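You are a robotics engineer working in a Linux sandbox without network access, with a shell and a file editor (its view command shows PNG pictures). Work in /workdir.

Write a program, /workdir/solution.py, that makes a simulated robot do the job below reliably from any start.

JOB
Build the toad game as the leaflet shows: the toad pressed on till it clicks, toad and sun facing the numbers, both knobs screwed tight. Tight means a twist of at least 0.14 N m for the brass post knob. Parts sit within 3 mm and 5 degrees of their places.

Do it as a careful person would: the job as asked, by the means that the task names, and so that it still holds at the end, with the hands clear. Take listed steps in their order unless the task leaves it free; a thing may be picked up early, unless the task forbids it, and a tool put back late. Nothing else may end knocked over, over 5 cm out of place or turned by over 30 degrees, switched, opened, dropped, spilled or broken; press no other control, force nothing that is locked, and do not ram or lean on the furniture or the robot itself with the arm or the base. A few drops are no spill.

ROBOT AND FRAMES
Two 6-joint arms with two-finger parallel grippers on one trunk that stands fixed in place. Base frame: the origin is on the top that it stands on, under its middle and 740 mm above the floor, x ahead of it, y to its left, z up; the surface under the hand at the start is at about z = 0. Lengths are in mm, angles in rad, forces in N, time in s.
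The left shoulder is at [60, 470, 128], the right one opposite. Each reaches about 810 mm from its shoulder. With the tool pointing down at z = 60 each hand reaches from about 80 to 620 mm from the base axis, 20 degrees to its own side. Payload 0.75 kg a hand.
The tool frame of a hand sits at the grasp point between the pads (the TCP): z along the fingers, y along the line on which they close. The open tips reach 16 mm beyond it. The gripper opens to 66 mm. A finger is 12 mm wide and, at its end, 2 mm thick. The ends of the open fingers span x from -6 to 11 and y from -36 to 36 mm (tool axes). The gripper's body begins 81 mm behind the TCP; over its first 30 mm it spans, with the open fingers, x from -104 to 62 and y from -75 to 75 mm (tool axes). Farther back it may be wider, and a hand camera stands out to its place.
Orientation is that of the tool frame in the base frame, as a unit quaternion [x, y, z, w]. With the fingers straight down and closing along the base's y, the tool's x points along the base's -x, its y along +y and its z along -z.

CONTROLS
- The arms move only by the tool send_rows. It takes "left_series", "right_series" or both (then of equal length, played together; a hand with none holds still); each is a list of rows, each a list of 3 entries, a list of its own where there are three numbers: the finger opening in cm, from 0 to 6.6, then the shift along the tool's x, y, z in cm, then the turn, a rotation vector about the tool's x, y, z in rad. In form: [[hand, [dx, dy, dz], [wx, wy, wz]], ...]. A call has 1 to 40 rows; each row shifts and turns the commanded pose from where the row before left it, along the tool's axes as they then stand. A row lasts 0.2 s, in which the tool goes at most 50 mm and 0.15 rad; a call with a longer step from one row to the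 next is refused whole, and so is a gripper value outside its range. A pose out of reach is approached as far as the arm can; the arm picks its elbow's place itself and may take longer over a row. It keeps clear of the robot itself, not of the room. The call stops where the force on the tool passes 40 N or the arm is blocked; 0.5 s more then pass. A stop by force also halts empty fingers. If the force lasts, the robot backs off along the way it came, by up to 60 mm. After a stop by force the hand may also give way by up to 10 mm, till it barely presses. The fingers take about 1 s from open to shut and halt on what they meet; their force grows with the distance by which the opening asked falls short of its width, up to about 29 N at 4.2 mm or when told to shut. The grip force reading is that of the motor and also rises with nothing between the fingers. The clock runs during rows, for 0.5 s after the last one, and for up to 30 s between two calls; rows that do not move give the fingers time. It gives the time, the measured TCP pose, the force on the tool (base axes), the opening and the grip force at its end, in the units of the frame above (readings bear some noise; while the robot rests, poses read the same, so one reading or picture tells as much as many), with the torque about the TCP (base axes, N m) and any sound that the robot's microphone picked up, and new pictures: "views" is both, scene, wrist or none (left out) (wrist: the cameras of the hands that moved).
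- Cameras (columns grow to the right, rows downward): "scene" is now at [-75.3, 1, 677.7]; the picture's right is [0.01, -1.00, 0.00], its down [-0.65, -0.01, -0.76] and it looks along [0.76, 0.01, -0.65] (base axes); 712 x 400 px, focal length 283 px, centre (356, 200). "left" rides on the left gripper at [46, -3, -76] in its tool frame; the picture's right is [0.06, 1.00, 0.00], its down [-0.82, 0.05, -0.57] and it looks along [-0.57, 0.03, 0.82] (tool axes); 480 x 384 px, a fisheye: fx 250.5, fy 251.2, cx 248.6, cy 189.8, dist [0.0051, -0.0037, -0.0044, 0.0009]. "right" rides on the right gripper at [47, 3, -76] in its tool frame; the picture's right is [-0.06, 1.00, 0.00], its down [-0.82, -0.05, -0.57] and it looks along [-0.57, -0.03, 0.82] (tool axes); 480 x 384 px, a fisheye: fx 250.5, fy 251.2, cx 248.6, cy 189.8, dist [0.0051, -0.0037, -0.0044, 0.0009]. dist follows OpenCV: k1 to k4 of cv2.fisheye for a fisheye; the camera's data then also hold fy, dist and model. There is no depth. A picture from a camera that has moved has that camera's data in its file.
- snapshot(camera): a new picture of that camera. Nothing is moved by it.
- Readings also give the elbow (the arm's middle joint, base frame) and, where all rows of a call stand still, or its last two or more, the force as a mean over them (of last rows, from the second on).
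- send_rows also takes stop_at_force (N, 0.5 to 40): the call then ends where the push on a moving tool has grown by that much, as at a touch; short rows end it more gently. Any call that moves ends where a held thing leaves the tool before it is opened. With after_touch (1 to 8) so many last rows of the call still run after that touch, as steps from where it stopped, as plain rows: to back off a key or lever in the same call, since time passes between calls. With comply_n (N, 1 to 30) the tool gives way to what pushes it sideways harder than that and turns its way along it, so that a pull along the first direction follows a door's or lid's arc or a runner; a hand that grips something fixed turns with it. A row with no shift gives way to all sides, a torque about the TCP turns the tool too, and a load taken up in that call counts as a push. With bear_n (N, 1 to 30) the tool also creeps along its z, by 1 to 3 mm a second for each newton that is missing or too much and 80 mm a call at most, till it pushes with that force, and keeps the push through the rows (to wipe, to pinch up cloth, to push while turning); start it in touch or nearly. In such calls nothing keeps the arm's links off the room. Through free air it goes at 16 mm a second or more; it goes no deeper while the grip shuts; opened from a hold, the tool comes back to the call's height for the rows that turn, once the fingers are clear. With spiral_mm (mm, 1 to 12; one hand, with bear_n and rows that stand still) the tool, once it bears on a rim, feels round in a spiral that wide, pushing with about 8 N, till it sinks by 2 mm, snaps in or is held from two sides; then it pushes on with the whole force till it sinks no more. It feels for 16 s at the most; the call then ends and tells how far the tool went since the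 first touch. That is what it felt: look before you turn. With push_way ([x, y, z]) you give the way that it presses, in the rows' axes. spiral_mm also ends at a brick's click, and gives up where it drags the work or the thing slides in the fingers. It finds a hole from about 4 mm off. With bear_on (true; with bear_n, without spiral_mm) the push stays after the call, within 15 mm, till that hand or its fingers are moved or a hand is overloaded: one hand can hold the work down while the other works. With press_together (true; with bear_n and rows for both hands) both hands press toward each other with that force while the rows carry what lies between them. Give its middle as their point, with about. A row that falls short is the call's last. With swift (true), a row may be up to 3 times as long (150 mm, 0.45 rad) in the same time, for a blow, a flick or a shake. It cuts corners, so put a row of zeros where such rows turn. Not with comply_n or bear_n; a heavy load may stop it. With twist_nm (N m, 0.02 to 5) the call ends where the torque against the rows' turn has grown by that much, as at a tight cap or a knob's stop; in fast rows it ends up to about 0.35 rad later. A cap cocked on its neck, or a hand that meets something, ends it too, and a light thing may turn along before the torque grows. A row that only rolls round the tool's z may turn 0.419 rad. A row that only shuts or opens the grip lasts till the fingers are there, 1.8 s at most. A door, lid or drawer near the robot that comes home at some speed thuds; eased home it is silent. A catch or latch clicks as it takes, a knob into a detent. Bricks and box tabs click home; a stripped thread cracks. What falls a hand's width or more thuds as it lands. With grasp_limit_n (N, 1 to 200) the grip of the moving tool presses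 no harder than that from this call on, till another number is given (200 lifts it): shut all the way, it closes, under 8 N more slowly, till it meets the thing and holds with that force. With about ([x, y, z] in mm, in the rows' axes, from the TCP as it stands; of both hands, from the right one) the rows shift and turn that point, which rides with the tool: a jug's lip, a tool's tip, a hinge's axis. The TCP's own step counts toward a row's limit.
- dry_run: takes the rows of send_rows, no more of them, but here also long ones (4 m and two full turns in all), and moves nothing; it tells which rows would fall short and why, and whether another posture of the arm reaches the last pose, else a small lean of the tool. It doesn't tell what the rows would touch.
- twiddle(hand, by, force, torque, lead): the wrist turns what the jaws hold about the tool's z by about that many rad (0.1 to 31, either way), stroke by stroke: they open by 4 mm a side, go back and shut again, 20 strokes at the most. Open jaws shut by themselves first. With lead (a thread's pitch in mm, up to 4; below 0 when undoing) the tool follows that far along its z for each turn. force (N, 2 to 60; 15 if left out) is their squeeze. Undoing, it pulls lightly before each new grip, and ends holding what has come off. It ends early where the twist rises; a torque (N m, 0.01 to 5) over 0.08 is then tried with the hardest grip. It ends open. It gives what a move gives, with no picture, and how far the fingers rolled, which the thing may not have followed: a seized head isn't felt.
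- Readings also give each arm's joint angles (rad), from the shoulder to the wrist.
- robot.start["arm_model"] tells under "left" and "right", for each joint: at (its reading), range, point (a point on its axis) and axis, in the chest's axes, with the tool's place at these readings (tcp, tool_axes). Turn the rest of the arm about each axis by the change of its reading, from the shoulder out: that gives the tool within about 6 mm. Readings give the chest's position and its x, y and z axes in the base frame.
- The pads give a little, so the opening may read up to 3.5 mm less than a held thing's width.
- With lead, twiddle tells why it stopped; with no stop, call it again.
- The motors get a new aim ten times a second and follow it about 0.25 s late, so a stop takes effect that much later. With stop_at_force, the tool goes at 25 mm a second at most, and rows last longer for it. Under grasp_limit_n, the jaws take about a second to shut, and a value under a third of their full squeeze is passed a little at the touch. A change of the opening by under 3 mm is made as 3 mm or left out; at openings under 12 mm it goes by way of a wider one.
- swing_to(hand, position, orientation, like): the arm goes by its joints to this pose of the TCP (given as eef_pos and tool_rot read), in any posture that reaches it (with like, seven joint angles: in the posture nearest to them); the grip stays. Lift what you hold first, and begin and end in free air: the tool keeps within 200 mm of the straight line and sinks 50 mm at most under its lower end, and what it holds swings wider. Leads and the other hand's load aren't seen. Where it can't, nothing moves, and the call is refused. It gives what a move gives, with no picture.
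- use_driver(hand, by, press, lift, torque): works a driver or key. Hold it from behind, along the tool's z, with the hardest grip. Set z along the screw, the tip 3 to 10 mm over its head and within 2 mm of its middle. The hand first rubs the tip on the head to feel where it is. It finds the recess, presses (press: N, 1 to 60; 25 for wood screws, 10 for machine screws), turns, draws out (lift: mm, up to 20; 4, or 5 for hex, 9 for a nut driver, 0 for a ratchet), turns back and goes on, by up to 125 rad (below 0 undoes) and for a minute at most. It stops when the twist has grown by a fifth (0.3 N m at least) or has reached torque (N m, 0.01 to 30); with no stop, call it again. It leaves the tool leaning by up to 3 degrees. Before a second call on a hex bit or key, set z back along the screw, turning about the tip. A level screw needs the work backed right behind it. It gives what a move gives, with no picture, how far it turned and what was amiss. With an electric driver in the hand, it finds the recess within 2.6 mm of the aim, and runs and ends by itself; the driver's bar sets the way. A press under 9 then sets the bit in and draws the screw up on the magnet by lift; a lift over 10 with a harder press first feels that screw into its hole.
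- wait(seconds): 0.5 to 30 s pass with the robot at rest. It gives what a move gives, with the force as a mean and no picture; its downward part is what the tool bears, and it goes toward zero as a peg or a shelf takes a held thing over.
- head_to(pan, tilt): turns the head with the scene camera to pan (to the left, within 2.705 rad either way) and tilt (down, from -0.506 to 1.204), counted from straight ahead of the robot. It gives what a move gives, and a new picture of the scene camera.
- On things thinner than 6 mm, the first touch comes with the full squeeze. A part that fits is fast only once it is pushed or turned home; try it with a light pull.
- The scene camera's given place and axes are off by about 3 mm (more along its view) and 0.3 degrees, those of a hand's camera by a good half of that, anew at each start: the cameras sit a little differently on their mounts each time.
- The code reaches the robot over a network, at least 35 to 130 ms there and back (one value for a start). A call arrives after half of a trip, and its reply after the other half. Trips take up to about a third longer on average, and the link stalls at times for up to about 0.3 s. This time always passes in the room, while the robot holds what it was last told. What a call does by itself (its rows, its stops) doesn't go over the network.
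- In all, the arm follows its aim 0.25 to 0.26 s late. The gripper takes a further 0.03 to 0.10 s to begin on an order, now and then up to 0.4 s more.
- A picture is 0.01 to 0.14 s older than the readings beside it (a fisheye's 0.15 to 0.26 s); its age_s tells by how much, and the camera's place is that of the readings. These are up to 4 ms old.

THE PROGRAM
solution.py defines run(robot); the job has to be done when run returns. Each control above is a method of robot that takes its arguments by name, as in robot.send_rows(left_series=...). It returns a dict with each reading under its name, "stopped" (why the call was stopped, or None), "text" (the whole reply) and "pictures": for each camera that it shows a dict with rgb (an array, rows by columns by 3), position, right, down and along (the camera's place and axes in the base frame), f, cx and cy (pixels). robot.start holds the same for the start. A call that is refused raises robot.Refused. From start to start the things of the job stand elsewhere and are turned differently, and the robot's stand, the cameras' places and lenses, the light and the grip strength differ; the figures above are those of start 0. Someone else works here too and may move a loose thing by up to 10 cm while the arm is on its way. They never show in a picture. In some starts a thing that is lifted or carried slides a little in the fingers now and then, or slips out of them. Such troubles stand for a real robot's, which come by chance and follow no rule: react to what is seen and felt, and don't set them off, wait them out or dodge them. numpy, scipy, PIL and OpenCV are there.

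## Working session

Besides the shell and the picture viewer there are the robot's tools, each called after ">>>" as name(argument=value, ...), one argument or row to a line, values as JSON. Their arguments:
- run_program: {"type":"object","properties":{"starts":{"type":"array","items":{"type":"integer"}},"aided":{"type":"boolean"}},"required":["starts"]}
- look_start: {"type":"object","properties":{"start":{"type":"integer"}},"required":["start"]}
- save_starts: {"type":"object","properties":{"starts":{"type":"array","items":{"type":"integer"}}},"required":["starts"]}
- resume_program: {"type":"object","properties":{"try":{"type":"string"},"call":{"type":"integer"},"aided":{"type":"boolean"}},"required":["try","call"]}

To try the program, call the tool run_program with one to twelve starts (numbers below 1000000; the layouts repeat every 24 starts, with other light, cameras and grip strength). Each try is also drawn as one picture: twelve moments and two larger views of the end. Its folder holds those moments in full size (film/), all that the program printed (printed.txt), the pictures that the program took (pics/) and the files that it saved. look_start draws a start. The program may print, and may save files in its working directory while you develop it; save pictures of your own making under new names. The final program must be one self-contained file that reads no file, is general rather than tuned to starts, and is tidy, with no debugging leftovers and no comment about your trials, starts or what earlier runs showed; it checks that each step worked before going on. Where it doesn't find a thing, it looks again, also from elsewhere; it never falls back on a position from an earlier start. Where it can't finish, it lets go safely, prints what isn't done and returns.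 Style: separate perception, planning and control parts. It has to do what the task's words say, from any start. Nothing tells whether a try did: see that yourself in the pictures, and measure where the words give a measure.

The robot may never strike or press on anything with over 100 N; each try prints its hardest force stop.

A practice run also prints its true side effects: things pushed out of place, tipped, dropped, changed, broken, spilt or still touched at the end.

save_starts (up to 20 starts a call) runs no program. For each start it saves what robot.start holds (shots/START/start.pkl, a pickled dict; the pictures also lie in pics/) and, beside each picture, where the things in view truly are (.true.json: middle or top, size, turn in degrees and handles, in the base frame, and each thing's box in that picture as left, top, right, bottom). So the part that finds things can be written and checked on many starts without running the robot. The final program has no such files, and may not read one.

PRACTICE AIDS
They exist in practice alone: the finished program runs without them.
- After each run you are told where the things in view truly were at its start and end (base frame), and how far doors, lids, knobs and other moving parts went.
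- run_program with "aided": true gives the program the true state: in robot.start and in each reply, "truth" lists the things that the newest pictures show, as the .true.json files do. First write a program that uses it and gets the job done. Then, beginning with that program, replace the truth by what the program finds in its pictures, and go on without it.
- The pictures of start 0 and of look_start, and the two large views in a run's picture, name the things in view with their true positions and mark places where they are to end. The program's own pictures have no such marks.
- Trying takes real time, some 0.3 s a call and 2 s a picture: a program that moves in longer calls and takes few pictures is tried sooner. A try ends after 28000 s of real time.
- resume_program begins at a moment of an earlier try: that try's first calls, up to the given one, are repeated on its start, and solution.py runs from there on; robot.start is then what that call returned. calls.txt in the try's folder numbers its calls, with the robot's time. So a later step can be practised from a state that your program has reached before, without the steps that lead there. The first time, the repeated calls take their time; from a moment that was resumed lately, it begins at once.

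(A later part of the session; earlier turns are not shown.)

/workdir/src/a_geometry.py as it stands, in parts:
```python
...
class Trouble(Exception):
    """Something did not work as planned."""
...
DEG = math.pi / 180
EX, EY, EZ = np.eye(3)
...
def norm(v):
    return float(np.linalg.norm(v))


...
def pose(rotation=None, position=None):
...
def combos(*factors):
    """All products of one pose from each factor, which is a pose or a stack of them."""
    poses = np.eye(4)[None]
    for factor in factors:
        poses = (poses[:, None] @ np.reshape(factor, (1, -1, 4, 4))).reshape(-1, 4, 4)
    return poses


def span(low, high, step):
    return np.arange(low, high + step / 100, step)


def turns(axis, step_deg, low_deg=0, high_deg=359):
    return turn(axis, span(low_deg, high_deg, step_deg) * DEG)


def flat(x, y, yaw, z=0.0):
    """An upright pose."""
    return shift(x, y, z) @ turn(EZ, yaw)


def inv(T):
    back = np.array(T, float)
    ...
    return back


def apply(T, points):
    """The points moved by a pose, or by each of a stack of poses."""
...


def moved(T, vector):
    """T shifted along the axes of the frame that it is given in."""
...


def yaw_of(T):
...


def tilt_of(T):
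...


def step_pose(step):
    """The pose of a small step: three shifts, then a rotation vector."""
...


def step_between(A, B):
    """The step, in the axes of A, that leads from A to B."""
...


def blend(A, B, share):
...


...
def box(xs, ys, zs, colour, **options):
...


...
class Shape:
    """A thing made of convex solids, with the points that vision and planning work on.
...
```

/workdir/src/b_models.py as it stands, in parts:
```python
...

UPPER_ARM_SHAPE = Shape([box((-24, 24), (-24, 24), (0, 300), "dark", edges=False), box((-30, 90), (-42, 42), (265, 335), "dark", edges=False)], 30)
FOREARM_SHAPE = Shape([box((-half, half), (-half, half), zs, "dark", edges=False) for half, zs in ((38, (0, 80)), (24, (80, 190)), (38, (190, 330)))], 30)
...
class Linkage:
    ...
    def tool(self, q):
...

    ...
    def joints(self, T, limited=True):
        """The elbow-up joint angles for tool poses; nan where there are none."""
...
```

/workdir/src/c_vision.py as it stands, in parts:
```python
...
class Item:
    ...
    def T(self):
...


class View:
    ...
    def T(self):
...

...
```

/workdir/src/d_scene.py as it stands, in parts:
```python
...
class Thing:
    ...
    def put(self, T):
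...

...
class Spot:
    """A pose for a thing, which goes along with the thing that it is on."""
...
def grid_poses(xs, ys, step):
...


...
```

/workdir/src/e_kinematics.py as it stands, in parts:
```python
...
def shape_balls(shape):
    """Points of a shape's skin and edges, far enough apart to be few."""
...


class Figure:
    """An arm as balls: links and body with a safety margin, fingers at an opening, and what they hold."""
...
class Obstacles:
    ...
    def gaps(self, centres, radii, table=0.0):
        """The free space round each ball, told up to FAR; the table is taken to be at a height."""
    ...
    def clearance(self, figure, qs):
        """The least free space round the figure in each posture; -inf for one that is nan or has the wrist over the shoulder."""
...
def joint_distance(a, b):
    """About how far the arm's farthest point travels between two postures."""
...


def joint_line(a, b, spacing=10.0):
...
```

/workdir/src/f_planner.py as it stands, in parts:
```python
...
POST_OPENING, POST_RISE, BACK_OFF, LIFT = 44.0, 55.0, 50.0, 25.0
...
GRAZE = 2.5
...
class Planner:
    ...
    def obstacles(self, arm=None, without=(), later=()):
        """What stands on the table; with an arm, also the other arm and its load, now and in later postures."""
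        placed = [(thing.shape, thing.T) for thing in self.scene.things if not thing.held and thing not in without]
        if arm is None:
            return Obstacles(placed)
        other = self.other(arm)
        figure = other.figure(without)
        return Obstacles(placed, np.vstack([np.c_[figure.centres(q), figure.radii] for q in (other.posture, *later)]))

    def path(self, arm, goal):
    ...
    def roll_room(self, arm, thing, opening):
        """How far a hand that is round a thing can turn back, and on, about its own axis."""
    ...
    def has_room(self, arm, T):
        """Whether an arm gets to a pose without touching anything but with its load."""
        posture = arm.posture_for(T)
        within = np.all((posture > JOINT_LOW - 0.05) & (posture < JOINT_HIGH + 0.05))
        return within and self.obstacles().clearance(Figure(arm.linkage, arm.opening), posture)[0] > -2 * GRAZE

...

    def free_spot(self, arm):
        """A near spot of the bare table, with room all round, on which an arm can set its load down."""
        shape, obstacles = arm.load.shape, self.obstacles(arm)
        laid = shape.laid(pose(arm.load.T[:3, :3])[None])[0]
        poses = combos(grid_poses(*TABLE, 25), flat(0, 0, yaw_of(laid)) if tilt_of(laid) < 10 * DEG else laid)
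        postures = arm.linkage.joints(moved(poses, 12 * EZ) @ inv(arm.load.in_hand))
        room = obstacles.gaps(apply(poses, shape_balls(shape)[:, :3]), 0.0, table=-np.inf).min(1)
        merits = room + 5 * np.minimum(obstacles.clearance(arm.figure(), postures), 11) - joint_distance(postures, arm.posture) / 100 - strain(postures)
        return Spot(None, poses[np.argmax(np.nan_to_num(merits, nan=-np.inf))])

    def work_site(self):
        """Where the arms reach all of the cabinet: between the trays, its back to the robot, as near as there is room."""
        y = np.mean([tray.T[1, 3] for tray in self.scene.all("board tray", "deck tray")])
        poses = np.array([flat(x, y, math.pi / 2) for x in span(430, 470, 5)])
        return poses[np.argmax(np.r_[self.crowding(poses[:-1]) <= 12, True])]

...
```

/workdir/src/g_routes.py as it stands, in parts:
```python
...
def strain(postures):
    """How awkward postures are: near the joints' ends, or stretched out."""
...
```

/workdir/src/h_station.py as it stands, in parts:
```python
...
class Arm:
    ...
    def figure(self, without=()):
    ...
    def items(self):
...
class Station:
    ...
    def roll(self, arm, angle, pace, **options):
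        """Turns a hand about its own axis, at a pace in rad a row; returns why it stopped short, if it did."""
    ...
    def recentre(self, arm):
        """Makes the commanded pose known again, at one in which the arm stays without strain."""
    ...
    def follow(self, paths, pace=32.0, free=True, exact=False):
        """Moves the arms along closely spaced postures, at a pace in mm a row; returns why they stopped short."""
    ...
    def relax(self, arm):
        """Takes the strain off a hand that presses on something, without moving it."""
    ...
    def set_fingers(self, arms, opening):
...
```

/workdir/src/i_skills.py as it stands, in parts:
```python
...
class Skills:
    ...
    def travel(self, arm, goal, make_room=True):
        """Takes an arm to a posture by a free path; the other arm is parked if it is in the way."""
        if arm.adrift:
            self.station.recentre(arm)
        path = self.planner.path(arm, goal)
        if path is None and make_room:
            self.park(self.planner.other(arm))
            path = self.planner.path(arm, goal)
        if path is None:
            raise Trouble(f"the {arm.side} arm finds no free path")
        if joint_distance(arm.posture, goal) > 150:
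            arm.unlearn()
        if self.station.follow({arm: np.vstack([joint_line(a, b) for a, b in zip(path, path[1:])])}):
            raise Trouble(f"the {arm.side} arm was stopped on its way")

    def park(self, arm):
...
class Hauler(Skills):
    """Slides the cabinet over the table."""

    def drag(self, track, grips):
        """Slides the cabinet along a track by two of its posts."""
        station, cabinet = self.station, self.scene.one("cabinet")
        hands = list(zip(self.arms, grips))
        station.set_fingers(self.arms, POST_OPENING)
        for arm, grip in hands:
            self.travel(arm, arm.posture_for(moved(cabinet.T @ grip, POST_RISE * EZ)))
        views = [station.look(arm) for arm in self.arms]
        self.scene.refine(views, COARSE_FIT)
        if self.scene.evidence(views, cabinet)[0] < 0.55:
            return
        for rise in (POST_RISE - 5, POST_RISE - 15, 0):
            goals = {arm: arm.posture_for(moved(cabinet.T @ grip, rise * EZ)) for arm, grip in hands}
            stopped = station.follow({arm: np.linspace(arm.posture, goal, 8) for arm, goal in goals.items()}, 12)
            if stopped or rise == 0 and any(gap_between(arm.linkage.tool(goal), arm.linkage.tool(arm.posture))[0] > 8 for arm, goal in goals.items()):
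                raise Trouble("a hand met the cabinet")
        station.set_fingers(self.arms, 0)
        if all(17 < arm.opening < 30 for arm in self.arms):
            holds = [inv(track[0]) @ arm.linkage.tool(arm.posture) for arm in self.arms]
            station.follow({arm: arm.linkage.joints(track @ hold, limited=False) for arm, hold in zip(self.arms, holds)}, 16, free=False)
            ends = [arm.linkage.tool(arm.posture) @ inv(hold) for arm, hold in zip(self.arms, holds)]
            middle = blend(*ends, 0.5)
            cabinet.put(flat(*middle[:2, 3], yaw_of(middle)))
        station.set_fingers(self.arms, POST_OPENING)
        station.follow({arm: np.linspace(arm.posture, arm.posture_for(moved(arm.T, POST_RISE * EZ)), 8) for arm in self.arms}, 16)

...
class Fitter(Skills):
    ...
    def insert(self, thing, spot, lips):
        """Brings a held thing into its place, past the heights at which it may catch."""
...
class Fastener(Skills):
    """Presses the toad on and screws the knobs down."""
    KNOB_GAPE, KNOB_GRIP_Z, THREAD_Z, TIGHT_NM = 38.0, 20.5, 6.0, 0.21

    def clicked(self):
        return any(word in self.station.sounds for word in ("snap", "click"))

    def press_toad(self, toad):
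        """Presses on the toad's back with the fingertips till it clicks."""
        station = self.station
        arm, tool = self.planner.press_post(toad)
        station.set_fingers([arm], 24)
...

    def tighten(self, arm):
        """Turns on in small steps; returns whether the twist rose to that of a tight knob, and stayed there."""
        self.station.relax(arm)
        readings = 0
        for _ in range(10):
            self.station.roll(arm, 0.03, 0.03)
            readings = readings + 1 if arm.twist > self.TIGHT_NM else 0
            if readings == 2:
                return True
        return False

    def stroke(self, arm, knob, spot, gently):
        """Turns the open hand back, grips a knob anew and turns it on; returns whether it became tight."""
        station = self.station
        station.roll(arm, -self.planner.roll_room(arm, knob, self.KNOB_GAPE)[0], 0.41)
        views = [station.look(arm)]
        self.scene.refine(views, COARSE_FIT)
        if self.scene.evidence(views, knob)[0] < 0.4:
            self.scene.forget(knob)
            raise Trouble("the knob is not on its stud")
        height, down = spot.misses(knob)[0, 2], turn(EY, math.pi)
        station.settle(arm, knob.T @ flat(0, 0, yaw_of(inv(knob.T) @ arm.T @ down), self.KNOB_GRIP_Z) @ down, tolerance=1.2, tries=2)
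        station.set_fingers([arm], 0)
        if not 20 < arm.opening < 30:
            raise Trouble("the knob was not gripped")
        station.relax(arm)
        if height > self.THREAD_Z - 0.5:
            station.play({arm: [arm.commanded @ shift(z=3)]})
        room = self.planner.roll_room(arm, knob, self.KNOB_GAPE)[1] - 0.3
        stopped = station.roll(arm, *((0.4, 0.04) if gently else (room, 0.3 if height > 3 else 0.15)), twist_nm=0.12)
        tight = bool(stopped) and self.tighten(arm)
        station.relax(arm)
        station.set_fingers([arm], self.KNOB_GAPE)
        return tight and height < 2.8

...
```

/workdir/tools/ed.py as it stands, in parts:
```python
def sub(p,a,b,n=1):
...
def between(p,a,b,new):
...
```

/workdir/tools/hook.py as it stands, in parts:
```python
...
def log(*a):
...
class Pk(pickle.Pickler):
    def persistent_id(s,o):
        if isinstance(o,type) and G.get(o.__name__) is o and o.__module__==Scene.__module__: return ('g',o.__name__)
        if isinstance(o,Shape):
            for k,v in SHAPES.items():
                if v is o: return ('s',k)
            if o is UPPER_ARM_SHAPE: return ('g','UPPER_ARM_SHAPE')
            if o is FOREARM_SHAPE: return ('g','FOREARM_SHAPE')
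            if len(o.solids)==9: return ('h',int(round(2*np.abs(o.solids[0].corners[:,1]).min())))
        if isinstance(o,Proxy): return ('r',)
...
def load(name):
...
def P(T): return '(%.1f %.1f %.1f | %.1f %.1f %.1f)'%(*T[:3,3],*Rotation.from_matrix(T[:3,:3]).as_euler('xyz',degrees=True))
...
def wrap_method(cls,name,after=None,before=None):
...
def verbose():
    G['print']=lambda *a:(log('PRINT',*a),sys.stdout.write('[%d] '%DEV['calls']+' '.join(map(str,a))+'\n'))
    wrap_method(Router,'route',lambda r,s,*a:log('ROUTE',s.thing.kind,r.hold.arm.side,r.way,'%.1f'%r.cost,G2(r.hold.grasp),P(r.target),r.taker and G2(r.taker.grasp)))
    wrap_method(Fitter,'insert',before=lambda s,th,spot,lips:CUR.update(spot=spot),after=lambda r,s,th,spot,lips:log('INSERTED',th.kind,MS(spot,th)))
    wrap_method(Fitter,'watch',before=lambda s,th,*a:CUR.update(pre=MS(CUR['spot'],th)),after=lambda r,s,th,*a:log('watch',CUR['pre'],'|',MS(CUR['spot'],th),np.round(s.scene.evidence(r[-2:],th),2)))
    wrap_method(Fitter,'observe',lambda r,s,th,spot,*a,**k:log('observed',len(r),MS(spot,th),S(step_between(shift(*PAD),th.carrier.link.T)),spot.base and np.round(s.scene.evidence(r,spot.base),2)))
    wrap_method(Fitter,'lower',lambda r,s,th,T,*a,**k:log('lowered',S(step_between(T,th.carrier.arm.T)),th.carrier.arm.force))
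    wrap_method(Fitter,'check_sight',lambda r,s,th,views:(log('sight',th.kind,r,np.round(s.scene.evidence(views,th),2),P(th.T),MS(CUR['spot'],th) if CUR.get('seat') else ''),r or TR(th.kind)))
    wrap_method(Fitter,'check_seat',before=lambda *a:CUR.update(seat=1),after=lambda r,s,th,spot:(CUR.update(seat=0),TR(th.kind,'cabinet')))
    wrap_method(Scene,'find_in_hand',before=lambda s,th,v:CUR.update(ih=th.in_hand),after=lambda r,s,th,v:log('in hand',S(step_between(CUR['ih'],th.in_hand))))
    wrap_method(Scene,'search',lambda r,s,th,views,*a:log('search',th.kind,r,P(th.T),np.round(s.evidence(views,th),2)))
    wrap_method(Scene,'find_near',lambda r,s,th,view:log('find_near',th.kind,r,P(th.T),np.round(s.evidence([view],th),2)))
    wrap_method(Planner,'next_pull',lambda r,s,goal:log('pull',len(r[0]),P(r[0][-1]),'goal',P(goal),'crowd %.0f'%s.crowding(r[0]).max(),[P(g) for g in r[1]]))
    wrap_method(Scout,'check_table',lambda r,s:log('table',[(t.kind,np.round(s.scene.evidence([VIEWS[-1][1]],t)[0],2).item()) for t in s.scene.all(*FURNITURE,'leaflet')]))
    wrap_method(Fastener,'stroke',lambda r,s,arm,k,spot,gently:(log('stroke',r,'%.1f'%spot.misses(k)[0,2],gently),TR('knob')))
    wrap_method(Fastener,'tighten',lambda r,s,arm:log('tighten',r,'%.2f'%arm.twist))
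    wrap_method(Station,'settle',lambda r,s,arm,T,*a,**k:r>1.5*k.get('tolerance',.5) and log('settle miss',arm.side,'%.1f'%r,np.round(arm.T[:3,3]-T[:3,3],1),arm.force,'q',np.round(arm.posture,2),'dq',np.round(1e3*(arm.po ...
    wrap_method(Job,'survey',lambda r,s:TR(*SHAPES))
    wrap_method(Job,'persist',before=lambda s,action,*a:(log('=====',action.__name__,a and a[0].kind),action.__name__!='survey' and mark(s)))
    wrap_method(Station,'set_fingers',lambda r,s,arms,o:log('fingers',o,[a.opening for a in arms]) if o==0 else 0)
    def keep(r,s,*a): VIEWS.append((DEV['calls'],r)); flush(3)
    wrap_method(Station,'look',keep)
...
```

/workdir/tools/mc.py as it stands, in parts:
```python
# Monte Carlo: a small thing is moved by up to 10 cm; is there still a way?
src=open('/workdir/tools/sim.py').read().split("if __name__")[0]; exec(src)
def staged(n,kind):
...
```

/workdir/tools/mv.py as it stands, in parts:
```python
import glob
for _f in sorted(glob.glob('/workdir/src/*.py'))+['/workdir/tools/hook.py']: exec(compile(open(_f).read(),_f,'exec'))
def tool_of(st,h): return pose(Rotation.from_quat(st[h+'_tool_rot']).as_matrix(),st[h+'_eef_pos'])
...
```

```bash
cd /workdir; cat > /tmp/e1.py <<'E'
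import sys; sys.path.insert(0,'/workdir/tools')
from ed import *
# keep-out round the head's post
sub('b_models.py','''UPPER_ARM_SHAPE = ''','''# The room round the head's post, out of which the robot would steer an arm by itself.
TRUNK_SHAPE = Shape([box((-150, 90), (-250, 250), (0, 900), "dark", edges=False)], 200)
UPPER_ARM_SHAPE = ''')
sub('f_planner.py','''        """What stands on the table; with an arm, also the other arm and its load, now and in later postures."""
        placed = [(thing.shape, thing.T) for thing in self.scene.things if not thing.held and thing not in without]
''','''        """The trunk and what stands on the table; with an arm, also the other arm and its load, now and in later postures."""
        placed = [(TRUNK_SHAPE, np.eye(4))] + [(thing.shape, thing.T) for thing in self.scene.things if not thing.held and thing not in without]
''')
sub('f_planner.py','''        return within and self.obstacles().clearance(Figure(arm.linkage, arm.opening), posture)[0] > -2 * GRAZE''',
'''        return within and self.obstacles().clearance(Figure(arm.linkage, arm.opening), arm.linkage.joints(T, limited=False))[0] > -2 * GRAZE''')
between('f_planner.py','    def free_spot(self, arm):','    def work_site(self):','''    def free_spot(self, arm):
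        """A spot of the bare table, in easy reach and with room all round, on which an arm can set its load down."""
        shape, obstacles = arm.load.shape, self.obstacles(arm)
        laid = shape.laid(pose(arm.load.T[:3, :3])[None])[0]
        poses = combos(grid_poses((260, 560), (-500, 500), 25), turns(EZ, 40), flat(0, 0, yaw_of(laid)) if tilt_of(laid) < 10 * DEG else laid)
        postures = arm.linkage.joints(moved(poses, 12 * EZ) @ inv(arm.load.in_hand))
        room = obstacles.gaps(apply(poses, shape_balls(shape)[:, :3]), 0.0, table=-np.inf).min(1)
        reach = np.linalg.norm(poses[:, :2, 3] - arm.linkage.shoulder[:2], axis=1)
        merits = room + 5 * np.minimum(obstacles.clearance(arm.figure(), postures), 11) - 3 * strain(postures) - np.abs(reach - 320) / 15
        merits += 3 * self.random.random(len(poses)) - joint_distance(postures, arm.posture) / 150
        return Spot(None, poses[np.argmax(np.nan_to_num(merits, nan=-np.inf))])

''')
sub('i_skills.py','''        if self.station.follow({arm: np.vstack([joint_line(a, b) for a, b in zip(path, path[1:])])}):
            raise Trouble(f"the {arm.side} arm was stopped on its way")
''','''        stopped = self.station.follow({arm: np.vstack([joint_line(a, b) for a, b in zip(path, path[1:])])})
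        if stopped or joint_distance(arm.posture, goal) > 60:
            arm.adrift = True
            raise Trouble(f"the {arm.side} arm was stopped on its way")
''')
sub('i_skills.py','''    """Slides the cabinet over the table."""

''','''    """Slides the cabinet over the table."""
    MOST_LEAD = np.array([25, 25, 0, 0, 0, 14 * DEG])

    def haul(self, track):
        """Moves the hands, which hold the cabinet, along a track, and leads them by as much as it trails; returns its pose."""
        holds = {arm: inv(track[0]) @ arm.linkage.tool(arm.posture) for arm in self.arms}
        course, lead = track[:1], np.zeros(6)
        for stretch in np.array_split(track[1:], math.ceil((len(track) - 1) / 4)):
            course = np.vstack([course[-1:], stretch @ step_pose(lead)])
            stopped = self.station.follow({arm: arm.linkage.joints(course @ hold, limited=False) for arm, hold in holds.items()}, 16, free=False)
            middle = blend(*(arm.linkage.tool(arm.posture) @ inv(hold) for arm, hold in holds.items()), 0.5)
            reached = flat(*middle[:2, 3], yaw_of(middle))
            lead = np.clip(lead + 0.8 * step_between(reached, stretch[-1]), -self.MOST_LEAD, self.MOST_LEAD)
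            if stopped:
                break
        for arm in self.arms:
            self.station.recentre(arm)
        return reached

''')
between('i_skills.py','''            holds = [inv(track[0]) @ arm.linkage.tool(arm.posture) for arm in self.arms]
''','''        station.set_fingers(self.arms, POST_OPENING)
        station.follow({arm: np.linspace''','''            cabinet.put(self.haul(track))
''')
sub('i_skills.py','''    def tighten(self, arm):
        """Turns on in small steps; returns whether the twist rose to that of a tight knob, and stayed there."""
        self.station.relax(arm)
        readings = 0
        for _ in range(10):
''','''    def tighten(self, arm, knob):
        """Turns on in small steps, at most from one of the knob's flats to the next; returns whether the twist rose to that of a tight knob."""
        self.station.relax(arm)
        readings = 0
        for _ in span(0, min(self.planner.roll_room(arm, knob, self.KNOB_GAPE)[1] + 0.1, self.FLAT_TO_FLAT), 0.03):
''')
sub('i_skills.py','''    KNOB_GAPE, KNOB_GRIP_Z, THREAD_Z, TIGHT_NM = 38.0, 20.5, 6.0, 0.21
''','''    KNOB_GAPE, KNOB_GRIP_Z, THREAD_Z, TIGHT_NM, FLAT_TO_FLAT = 38.0, 20.5, 6.0, 0.21, 45 * DEG
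''')
sub('i_skills.py','''        """Turns the open hand back, grips a knob anew and turns it on; returns whether it became tight."""
        station = self.station
        station.roll(arm, -self.planner.roll_room(arm, knob, self.KNOB_GAPE)[0], 0.41)
''','''        """Turns the open hand back, by only one flat of the knob for a gentle stroke, grips anew and turns on; returns whether it became tight."""
        station = self.station
        station.roll(arm, -min(self.planner.roll_room(arm, knob, self.KNOB_GAPE)[0], self.FLAT_TO_FLAT + 0.1 if gently else math.inf), 0.41)
''')
sub('i_skills.py','self.tighten(arm)','self.tighten(arm, knob)')
sub('/workdir/tools/hook.py',"lambda r,s,arm:log('tighten'","lambda r,s,arm,k:log('tighten'")
sub('/workdir/tools/hook.py',"            if o is UPPER_ARM_SHAPE:","            if o is TRUNK_SHAPE: return ('g','TRUNK_SHAPE')\n            if o is UPPER_ARM_SHAPE:")
sub('/workdir/tools/hook.py',"    wrap_method(Scout,'check_table'","    wrap_method(Hauler,'haul',lambda r,s,track:log('hauled',P(r)))\n    wrap_method(Planner,'free_spot',lambda r,s,arm:log('free spot',P(r.T)))\n    wrap_method(Scout,'check_table'")
E
cat tools/ed.py; python3 /tmp/e1.py; grep -n "def drag" -A28 src/i_skills.py; sed -n 140,300p src/a_geometry.py
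```

```text
def sub(p,a,b,n=1):
    p='/workdir/src/'+p if '/' not in p else p
    s=open(p).read(); assert s.count(a)>=1,(p,a); open(p,'w').write(s.replace(a,b) if n==0 else s.replace(a,b,n))
def between(p,a,b,new):
    p='/workdir/src/'+p if '/' not in p else p
    s=open(p).read(); i=s.index(a); j=s.index(b,i) if b else len(s); open(p,'w').write(s[:i]+new+s[j:])
210:    def drag(self, track, grips):
211-        """Slides the cabinet along a track by two of its posts."""
212-        station, cabinet = self.station, self.scene.one("cabinet")
213-        hands = list(zip(self.arms, grips))
214-        station.set_fingers(self.arms, POST_OPENING)
215-        for arm, grip in hands:
216-            self.travel(arm, arm.posture_for(moved(cabinet.T @ grip, POST_RISE * EZ)))
217-        views = [station.look(arm) for arm in self.arms]
218-        self.scene.refine(views, COARSE_FIT)
219-        if self.scene.evidence(views, cabinet)[0] < 0.55:
220-            return
221-        for rise in (POST_RISE - 5, POST_RISE - 15, 0):
222-            goals = {arm: arm.posture_for(moved(cabinet.T @ grip, rise * EZ)) for arm, grip in hands}
223-            stopped = station.follow({arm: np.linspace(arm.posture, goal, 8) for arm, goal in goals.items()}, 12)
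224-            if stopped or rise == 0 and any(gap_between(arm.linkage.tool(goal), arm.linkage.tool(arm.posture))[0] > 8 for arm, goal in goals.items()):
225-                raise Trouble("a hand met the cabinet")
226-        station.set_fingers(self.arms, 0)
227-        if all(17 < arm.opening < 30 for arm in self.arms):
228-            cabinet.put(self.haul(track))
229-        station.set_fingers(self.arms, POST_OPENING)
230-        station.follow({arm: np.linspace(arm.posture, arm.posture_for(moved(arm.T, POST_RISE * EZ)), 8) for arm in self.arms}, 16)
231-
232-    def place_cabinet(self, goal):
233-        """Slides the cabinet to a pose, in as many pulls as that takes."""
234-        cabinet = self.scene.one("cabinet")
235-        for _ in range(7):
236-            distance, angle = gap_between(cabinet.T, goal)
237-            if distance < 9 and angle < 4 * DEG:
238-                return

    def __init__(self, corners, colour, place=np.eye(4), edges=True):
        low, high = np.min(corners, axis=0), np.max(corners, axis=0)
        self.box_pose, self.box_half = place @ pose(position=(low + high) / 2), (high - low) / 2
        self.corners = apply(place, corners)
        self.colour, self.has_edges = colour, edges
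        self.hull = ConvexHull(self.corners)
        _, first = np.unique(self.hull.equations.round(4) + 0.0, axis=0, return_index=True)
        self.planes = self.hull.equations[first]
        self.centre = (self.corners.min(0) + self.corners.max(0)) / 2
        self.radius = np.linalg.norm(self.corners - self.centre, axis=1).max()

    def depth(self, points):
        """Below zero inside; outside, a lower bound of the distance."""
        return (points @ self.planes[:, :3].T + self.planes[:, 3]).max(-1)

    def creases(self):
        """Each edge as its two ends and the normals of its two faces."""
        hull = self.hull
        for i, others in enumerate(hull.neighbors):
            for k, j in enumerate(others):
                a, b = hull.equations[i, :3], hull.equations[j, :3]
                if i < j and a @ b < 0.9999:
                    p, q = self.corners[np.delete(hull.simplices[i], k)]
                    yield p, q, a, b

    def skin(self, spacing):
        """Points spread evenly over the faces, with their normals."""
        a, b, c = self.corners[self.hull.simplices].transpose(1, 0, 2)
        area = np.cumsum(np.linalg.norm(np.cross(b - a, c - a), axis=1) / 2)
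        k = np.arange(int(area[-1] / spacing ** 2) + 1)
        face = np.searchsorted(area, (k + 0.5) / len(k) * area[-1])
        u, v = np.sqrt((0.5 + k * 0.7548777) % 1)[:, None], ((0.5 + k * 0.5698403) % 1)[:, None]
        return (1 - u) * a[face] + u * (1 - v) * b[face] + u * v * c[face], self.hull.equations[face, :3]

    def crossing(self, eye, rays):
        """Where the rays eye + t * ray enter and leave."""
        slope = rays @ self.planes[:, :3].T
        height = eye @ self.planes[:, :3].T + self.planes[:, 3]
        t = -height / np.where(np.abs(slope) < 1e-9, 1e-9, slope)
        entering = slope <= -1e-9
        return np.where(entering, t, -np.inf).max(1), np.where(entering, np.inf, t).min(1)


def box(xs, ys, zs, colour, **options):
    return Solid(list(itertools.product(xs, ys, zs)), colour, **options)


def prism(outline, ys, colour, **options):
    """A convex outline in x and z, drawn out along y."""
    return Solid([(x, y, z) for x, z in outline for y in ys], colour, **options)


def ring(radius, sides):
    angles = np.arange(sides) * 2 * math.pi / sides
    return radius * np.c_[np.cos(angles), np.sin(angles)]


def lathe(profile, colour, place=np.eye(4), sides=24, stretch=1.0, **options):
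    """A convex body of revolution about z; the profile lists radius and height."""
    corners = [(x, y, z) for radius, z in profile for x, y in ring(radius, sides)]
    return Solid(np.multiply(corners, stretch), colour, place, **options)


def ellipsoid(radii, colour, place):
    profile = [(math.cos(a), math.sin(a)) for a in np.linspace(-1.35, 1.35, 8)]
    return lathe(profile, colour, place, sides=16, stretch=np.multiply(radii, 1.012))


class Shape:
    """A thing made of convex solids, with the points that vision and planning work on.

    Edge points have a direction and two face normals; a soft edge shows only as an outline.
    Holes are round and go through along z: x, y, radius, bottom, top.
    Marks are the points that have to come to their places; the corners of the footprint if none are given.
    """

    def __init__(self, solids, spacing=2.0, holes=(), symmetries=(), marks=None):
        self.solids, self.holes, self.spacing = solids, holes, spacing
        self.symmetries = [np.eye(4), *symmetries]
        self.corners = np.vstack([solid.corners for solid in solids])
        self.low, self.high = self.corners.min(0), self.corners.max(0)
        self.centre = (self.low + self.high) / 2
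        self.radius = np.linalg.norm(self.corners - self.centre, axis=1).max()
        self.marks = np.array(marks or list(itertools.product(*zip(self.low[:2], self.high[:2]), [0])), float)
        self.box_poses = np.array([solid.box_pose for solid in solids])
        self.box_halves = np.array([solid.box_half for solid in solids])
        self._sample_edges()
        self._sample_skin()

    def depth(self, points):
        depth = np.min([solid.depth(points) for solid in self.solids], axis=0)
        for x, y, radius, _, _ in self.holes:
            depth = np.maximum(depth, radius - np.hypot(points[:, 0] - x, points[:, 1] - y))
        return depth

    def _sample_edges(self):
        rows = [np.zeros((0, 13))]
        for solid in self.solids:
            for p, q, a, b in solid.creases() if solid.has_edges else ():
                count = max(1, round(norm(q - p) / self.spacing))
                along = (np.arange(count)[:, None] + 0.5) / count
                rest = np.r_[unit(q - p), a, b, norm(q - p) / count]
                rows.append(np.c_[p + along * (q - p), np.tile(rest, (count, 1))])
        rows = np.vstack(rows)
        point, a, b = rows[:, :3], rows[:, 6:9], rows[:, 9:12]
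        across = unit(a - b)
        beside_a, beside_b = (self.depth(point + 0.1 * n + 0.2 * side * across) < 0 for n, side in ((a, 1), (b, -1)))
        beyond = self.depth(point + 0.15 * unit(a + b)) < 0
        free = ~beside_a & ~beside_b & ~beyond
        inner = beyond & (beside_a != beside_b)
        rows[inner & beside_a, 6:9] = rows[inner & beside_a, 9:12]
        rows[inner & beside_b, 9:12] = rows[inner & beside_b, 6:9]
        soft = np.sum(a * b, axis=1) > math.cos(35 * DEG)
        rows = np.c_[rows, soft & free][free | inner]
        for x, y, radius, _, top in self.holes:
            out = np.c_[ring(1, round(6.3 * radius / self.spacing)), np.zeros(round(6.3 * radius / self.spacing))]
            rest = np.tile([self.spacing, 0], (len(out), 1))
            rows = np.vstack([rows, np.c_[out * radius + (x, y, top), np.cross(EZ, out), np.tile(EZ, (len(out), 1)), -out, rest]])
        self.point, self.direction, self.normal_a, self.normal_b = (rows[:, k:k + 3] for k in (0, 3, 6, 9))
        self.length, self.soft = rows[:, 12], rows[:, 13] > 0

    def _sample_skin(self):
        parts = [(*solid.skin(2 * self.spacing), solid.colour) for solid in self.solids]
        points, normals = np.vstack([p[0] for p in parts]), np.vstack([p[1] for p in parts])
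        colours = np.concatenate([[p[2]] * len(p[0]) for p in parts])
        outer = (self.depth(points + 0.2 * normals) > 0) & (self.depth(points - 0.2 * normals) < 0)
        self.skin, self.skin_normal, self.skin_colour = points[outer], normals[outer], colours[outer]

    def stances(self):
        """The turns that bring it from upright into each way in which it can lie at rest."""
        planes = ConvexHull(self.corners).equations
        heights, downs = -(planes[:, :3] @ self.skin.mean(0) + planes[:, 3]), [-EZ]
        for height, down in sorted(zip(heights, planes[:, :3]), key=lambda pair: pair[0]):
            steady = np.all(height * (planes[:, :3] @ down) < heights + 1e-3)
            if steady and max(S[:3, :3] @ down @ other for S in self.symmetries for other in downs) < math.cos(18 * DEG):
                downs.append(down)
        return np.array([turn(unit(np.cross(down + 1e-6, -EZ)), math.acos(np.clip(-down[2], -1, 1))) for down in downs])

    def laid(self, turns):
        """Poses with these turns in which it touches z = 0, with its middle over the origin."""
        offsets = np.c_[apply(turns, [self.centre])[:, 0, :2], apply(turns, self.corners)[..., 2].min(1)]
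        return np.array([moved(T, -offset) for T, offset in zip(turns, offsets)])

    def hit(self, eye, rays):
        """The least t at which each ray eye + t * ray meets the shape; inf where it misses."""
        nearest = np.full(len(rays), np.inf)
        ways = unit(rays)

        def passing(body, index):
            offset = body.centre - eye
            return index[offset @ offset - np.maximum(ways[index] @ offset, 0) ** 2 < body.radius ** 2]

        close = passing(self, np.arange(len(rays)))
        for solid in self.solids if len(close) else ():
            near = passing(solid, close)
            if len(near):
                enter, leave = solid.crossing(eye, rays[near])
                met = (enter < leave) & (leave > 0)
                nearest[near[met]] = np.minimum(nearest[near[met]], enter[met])
        return nearest
```

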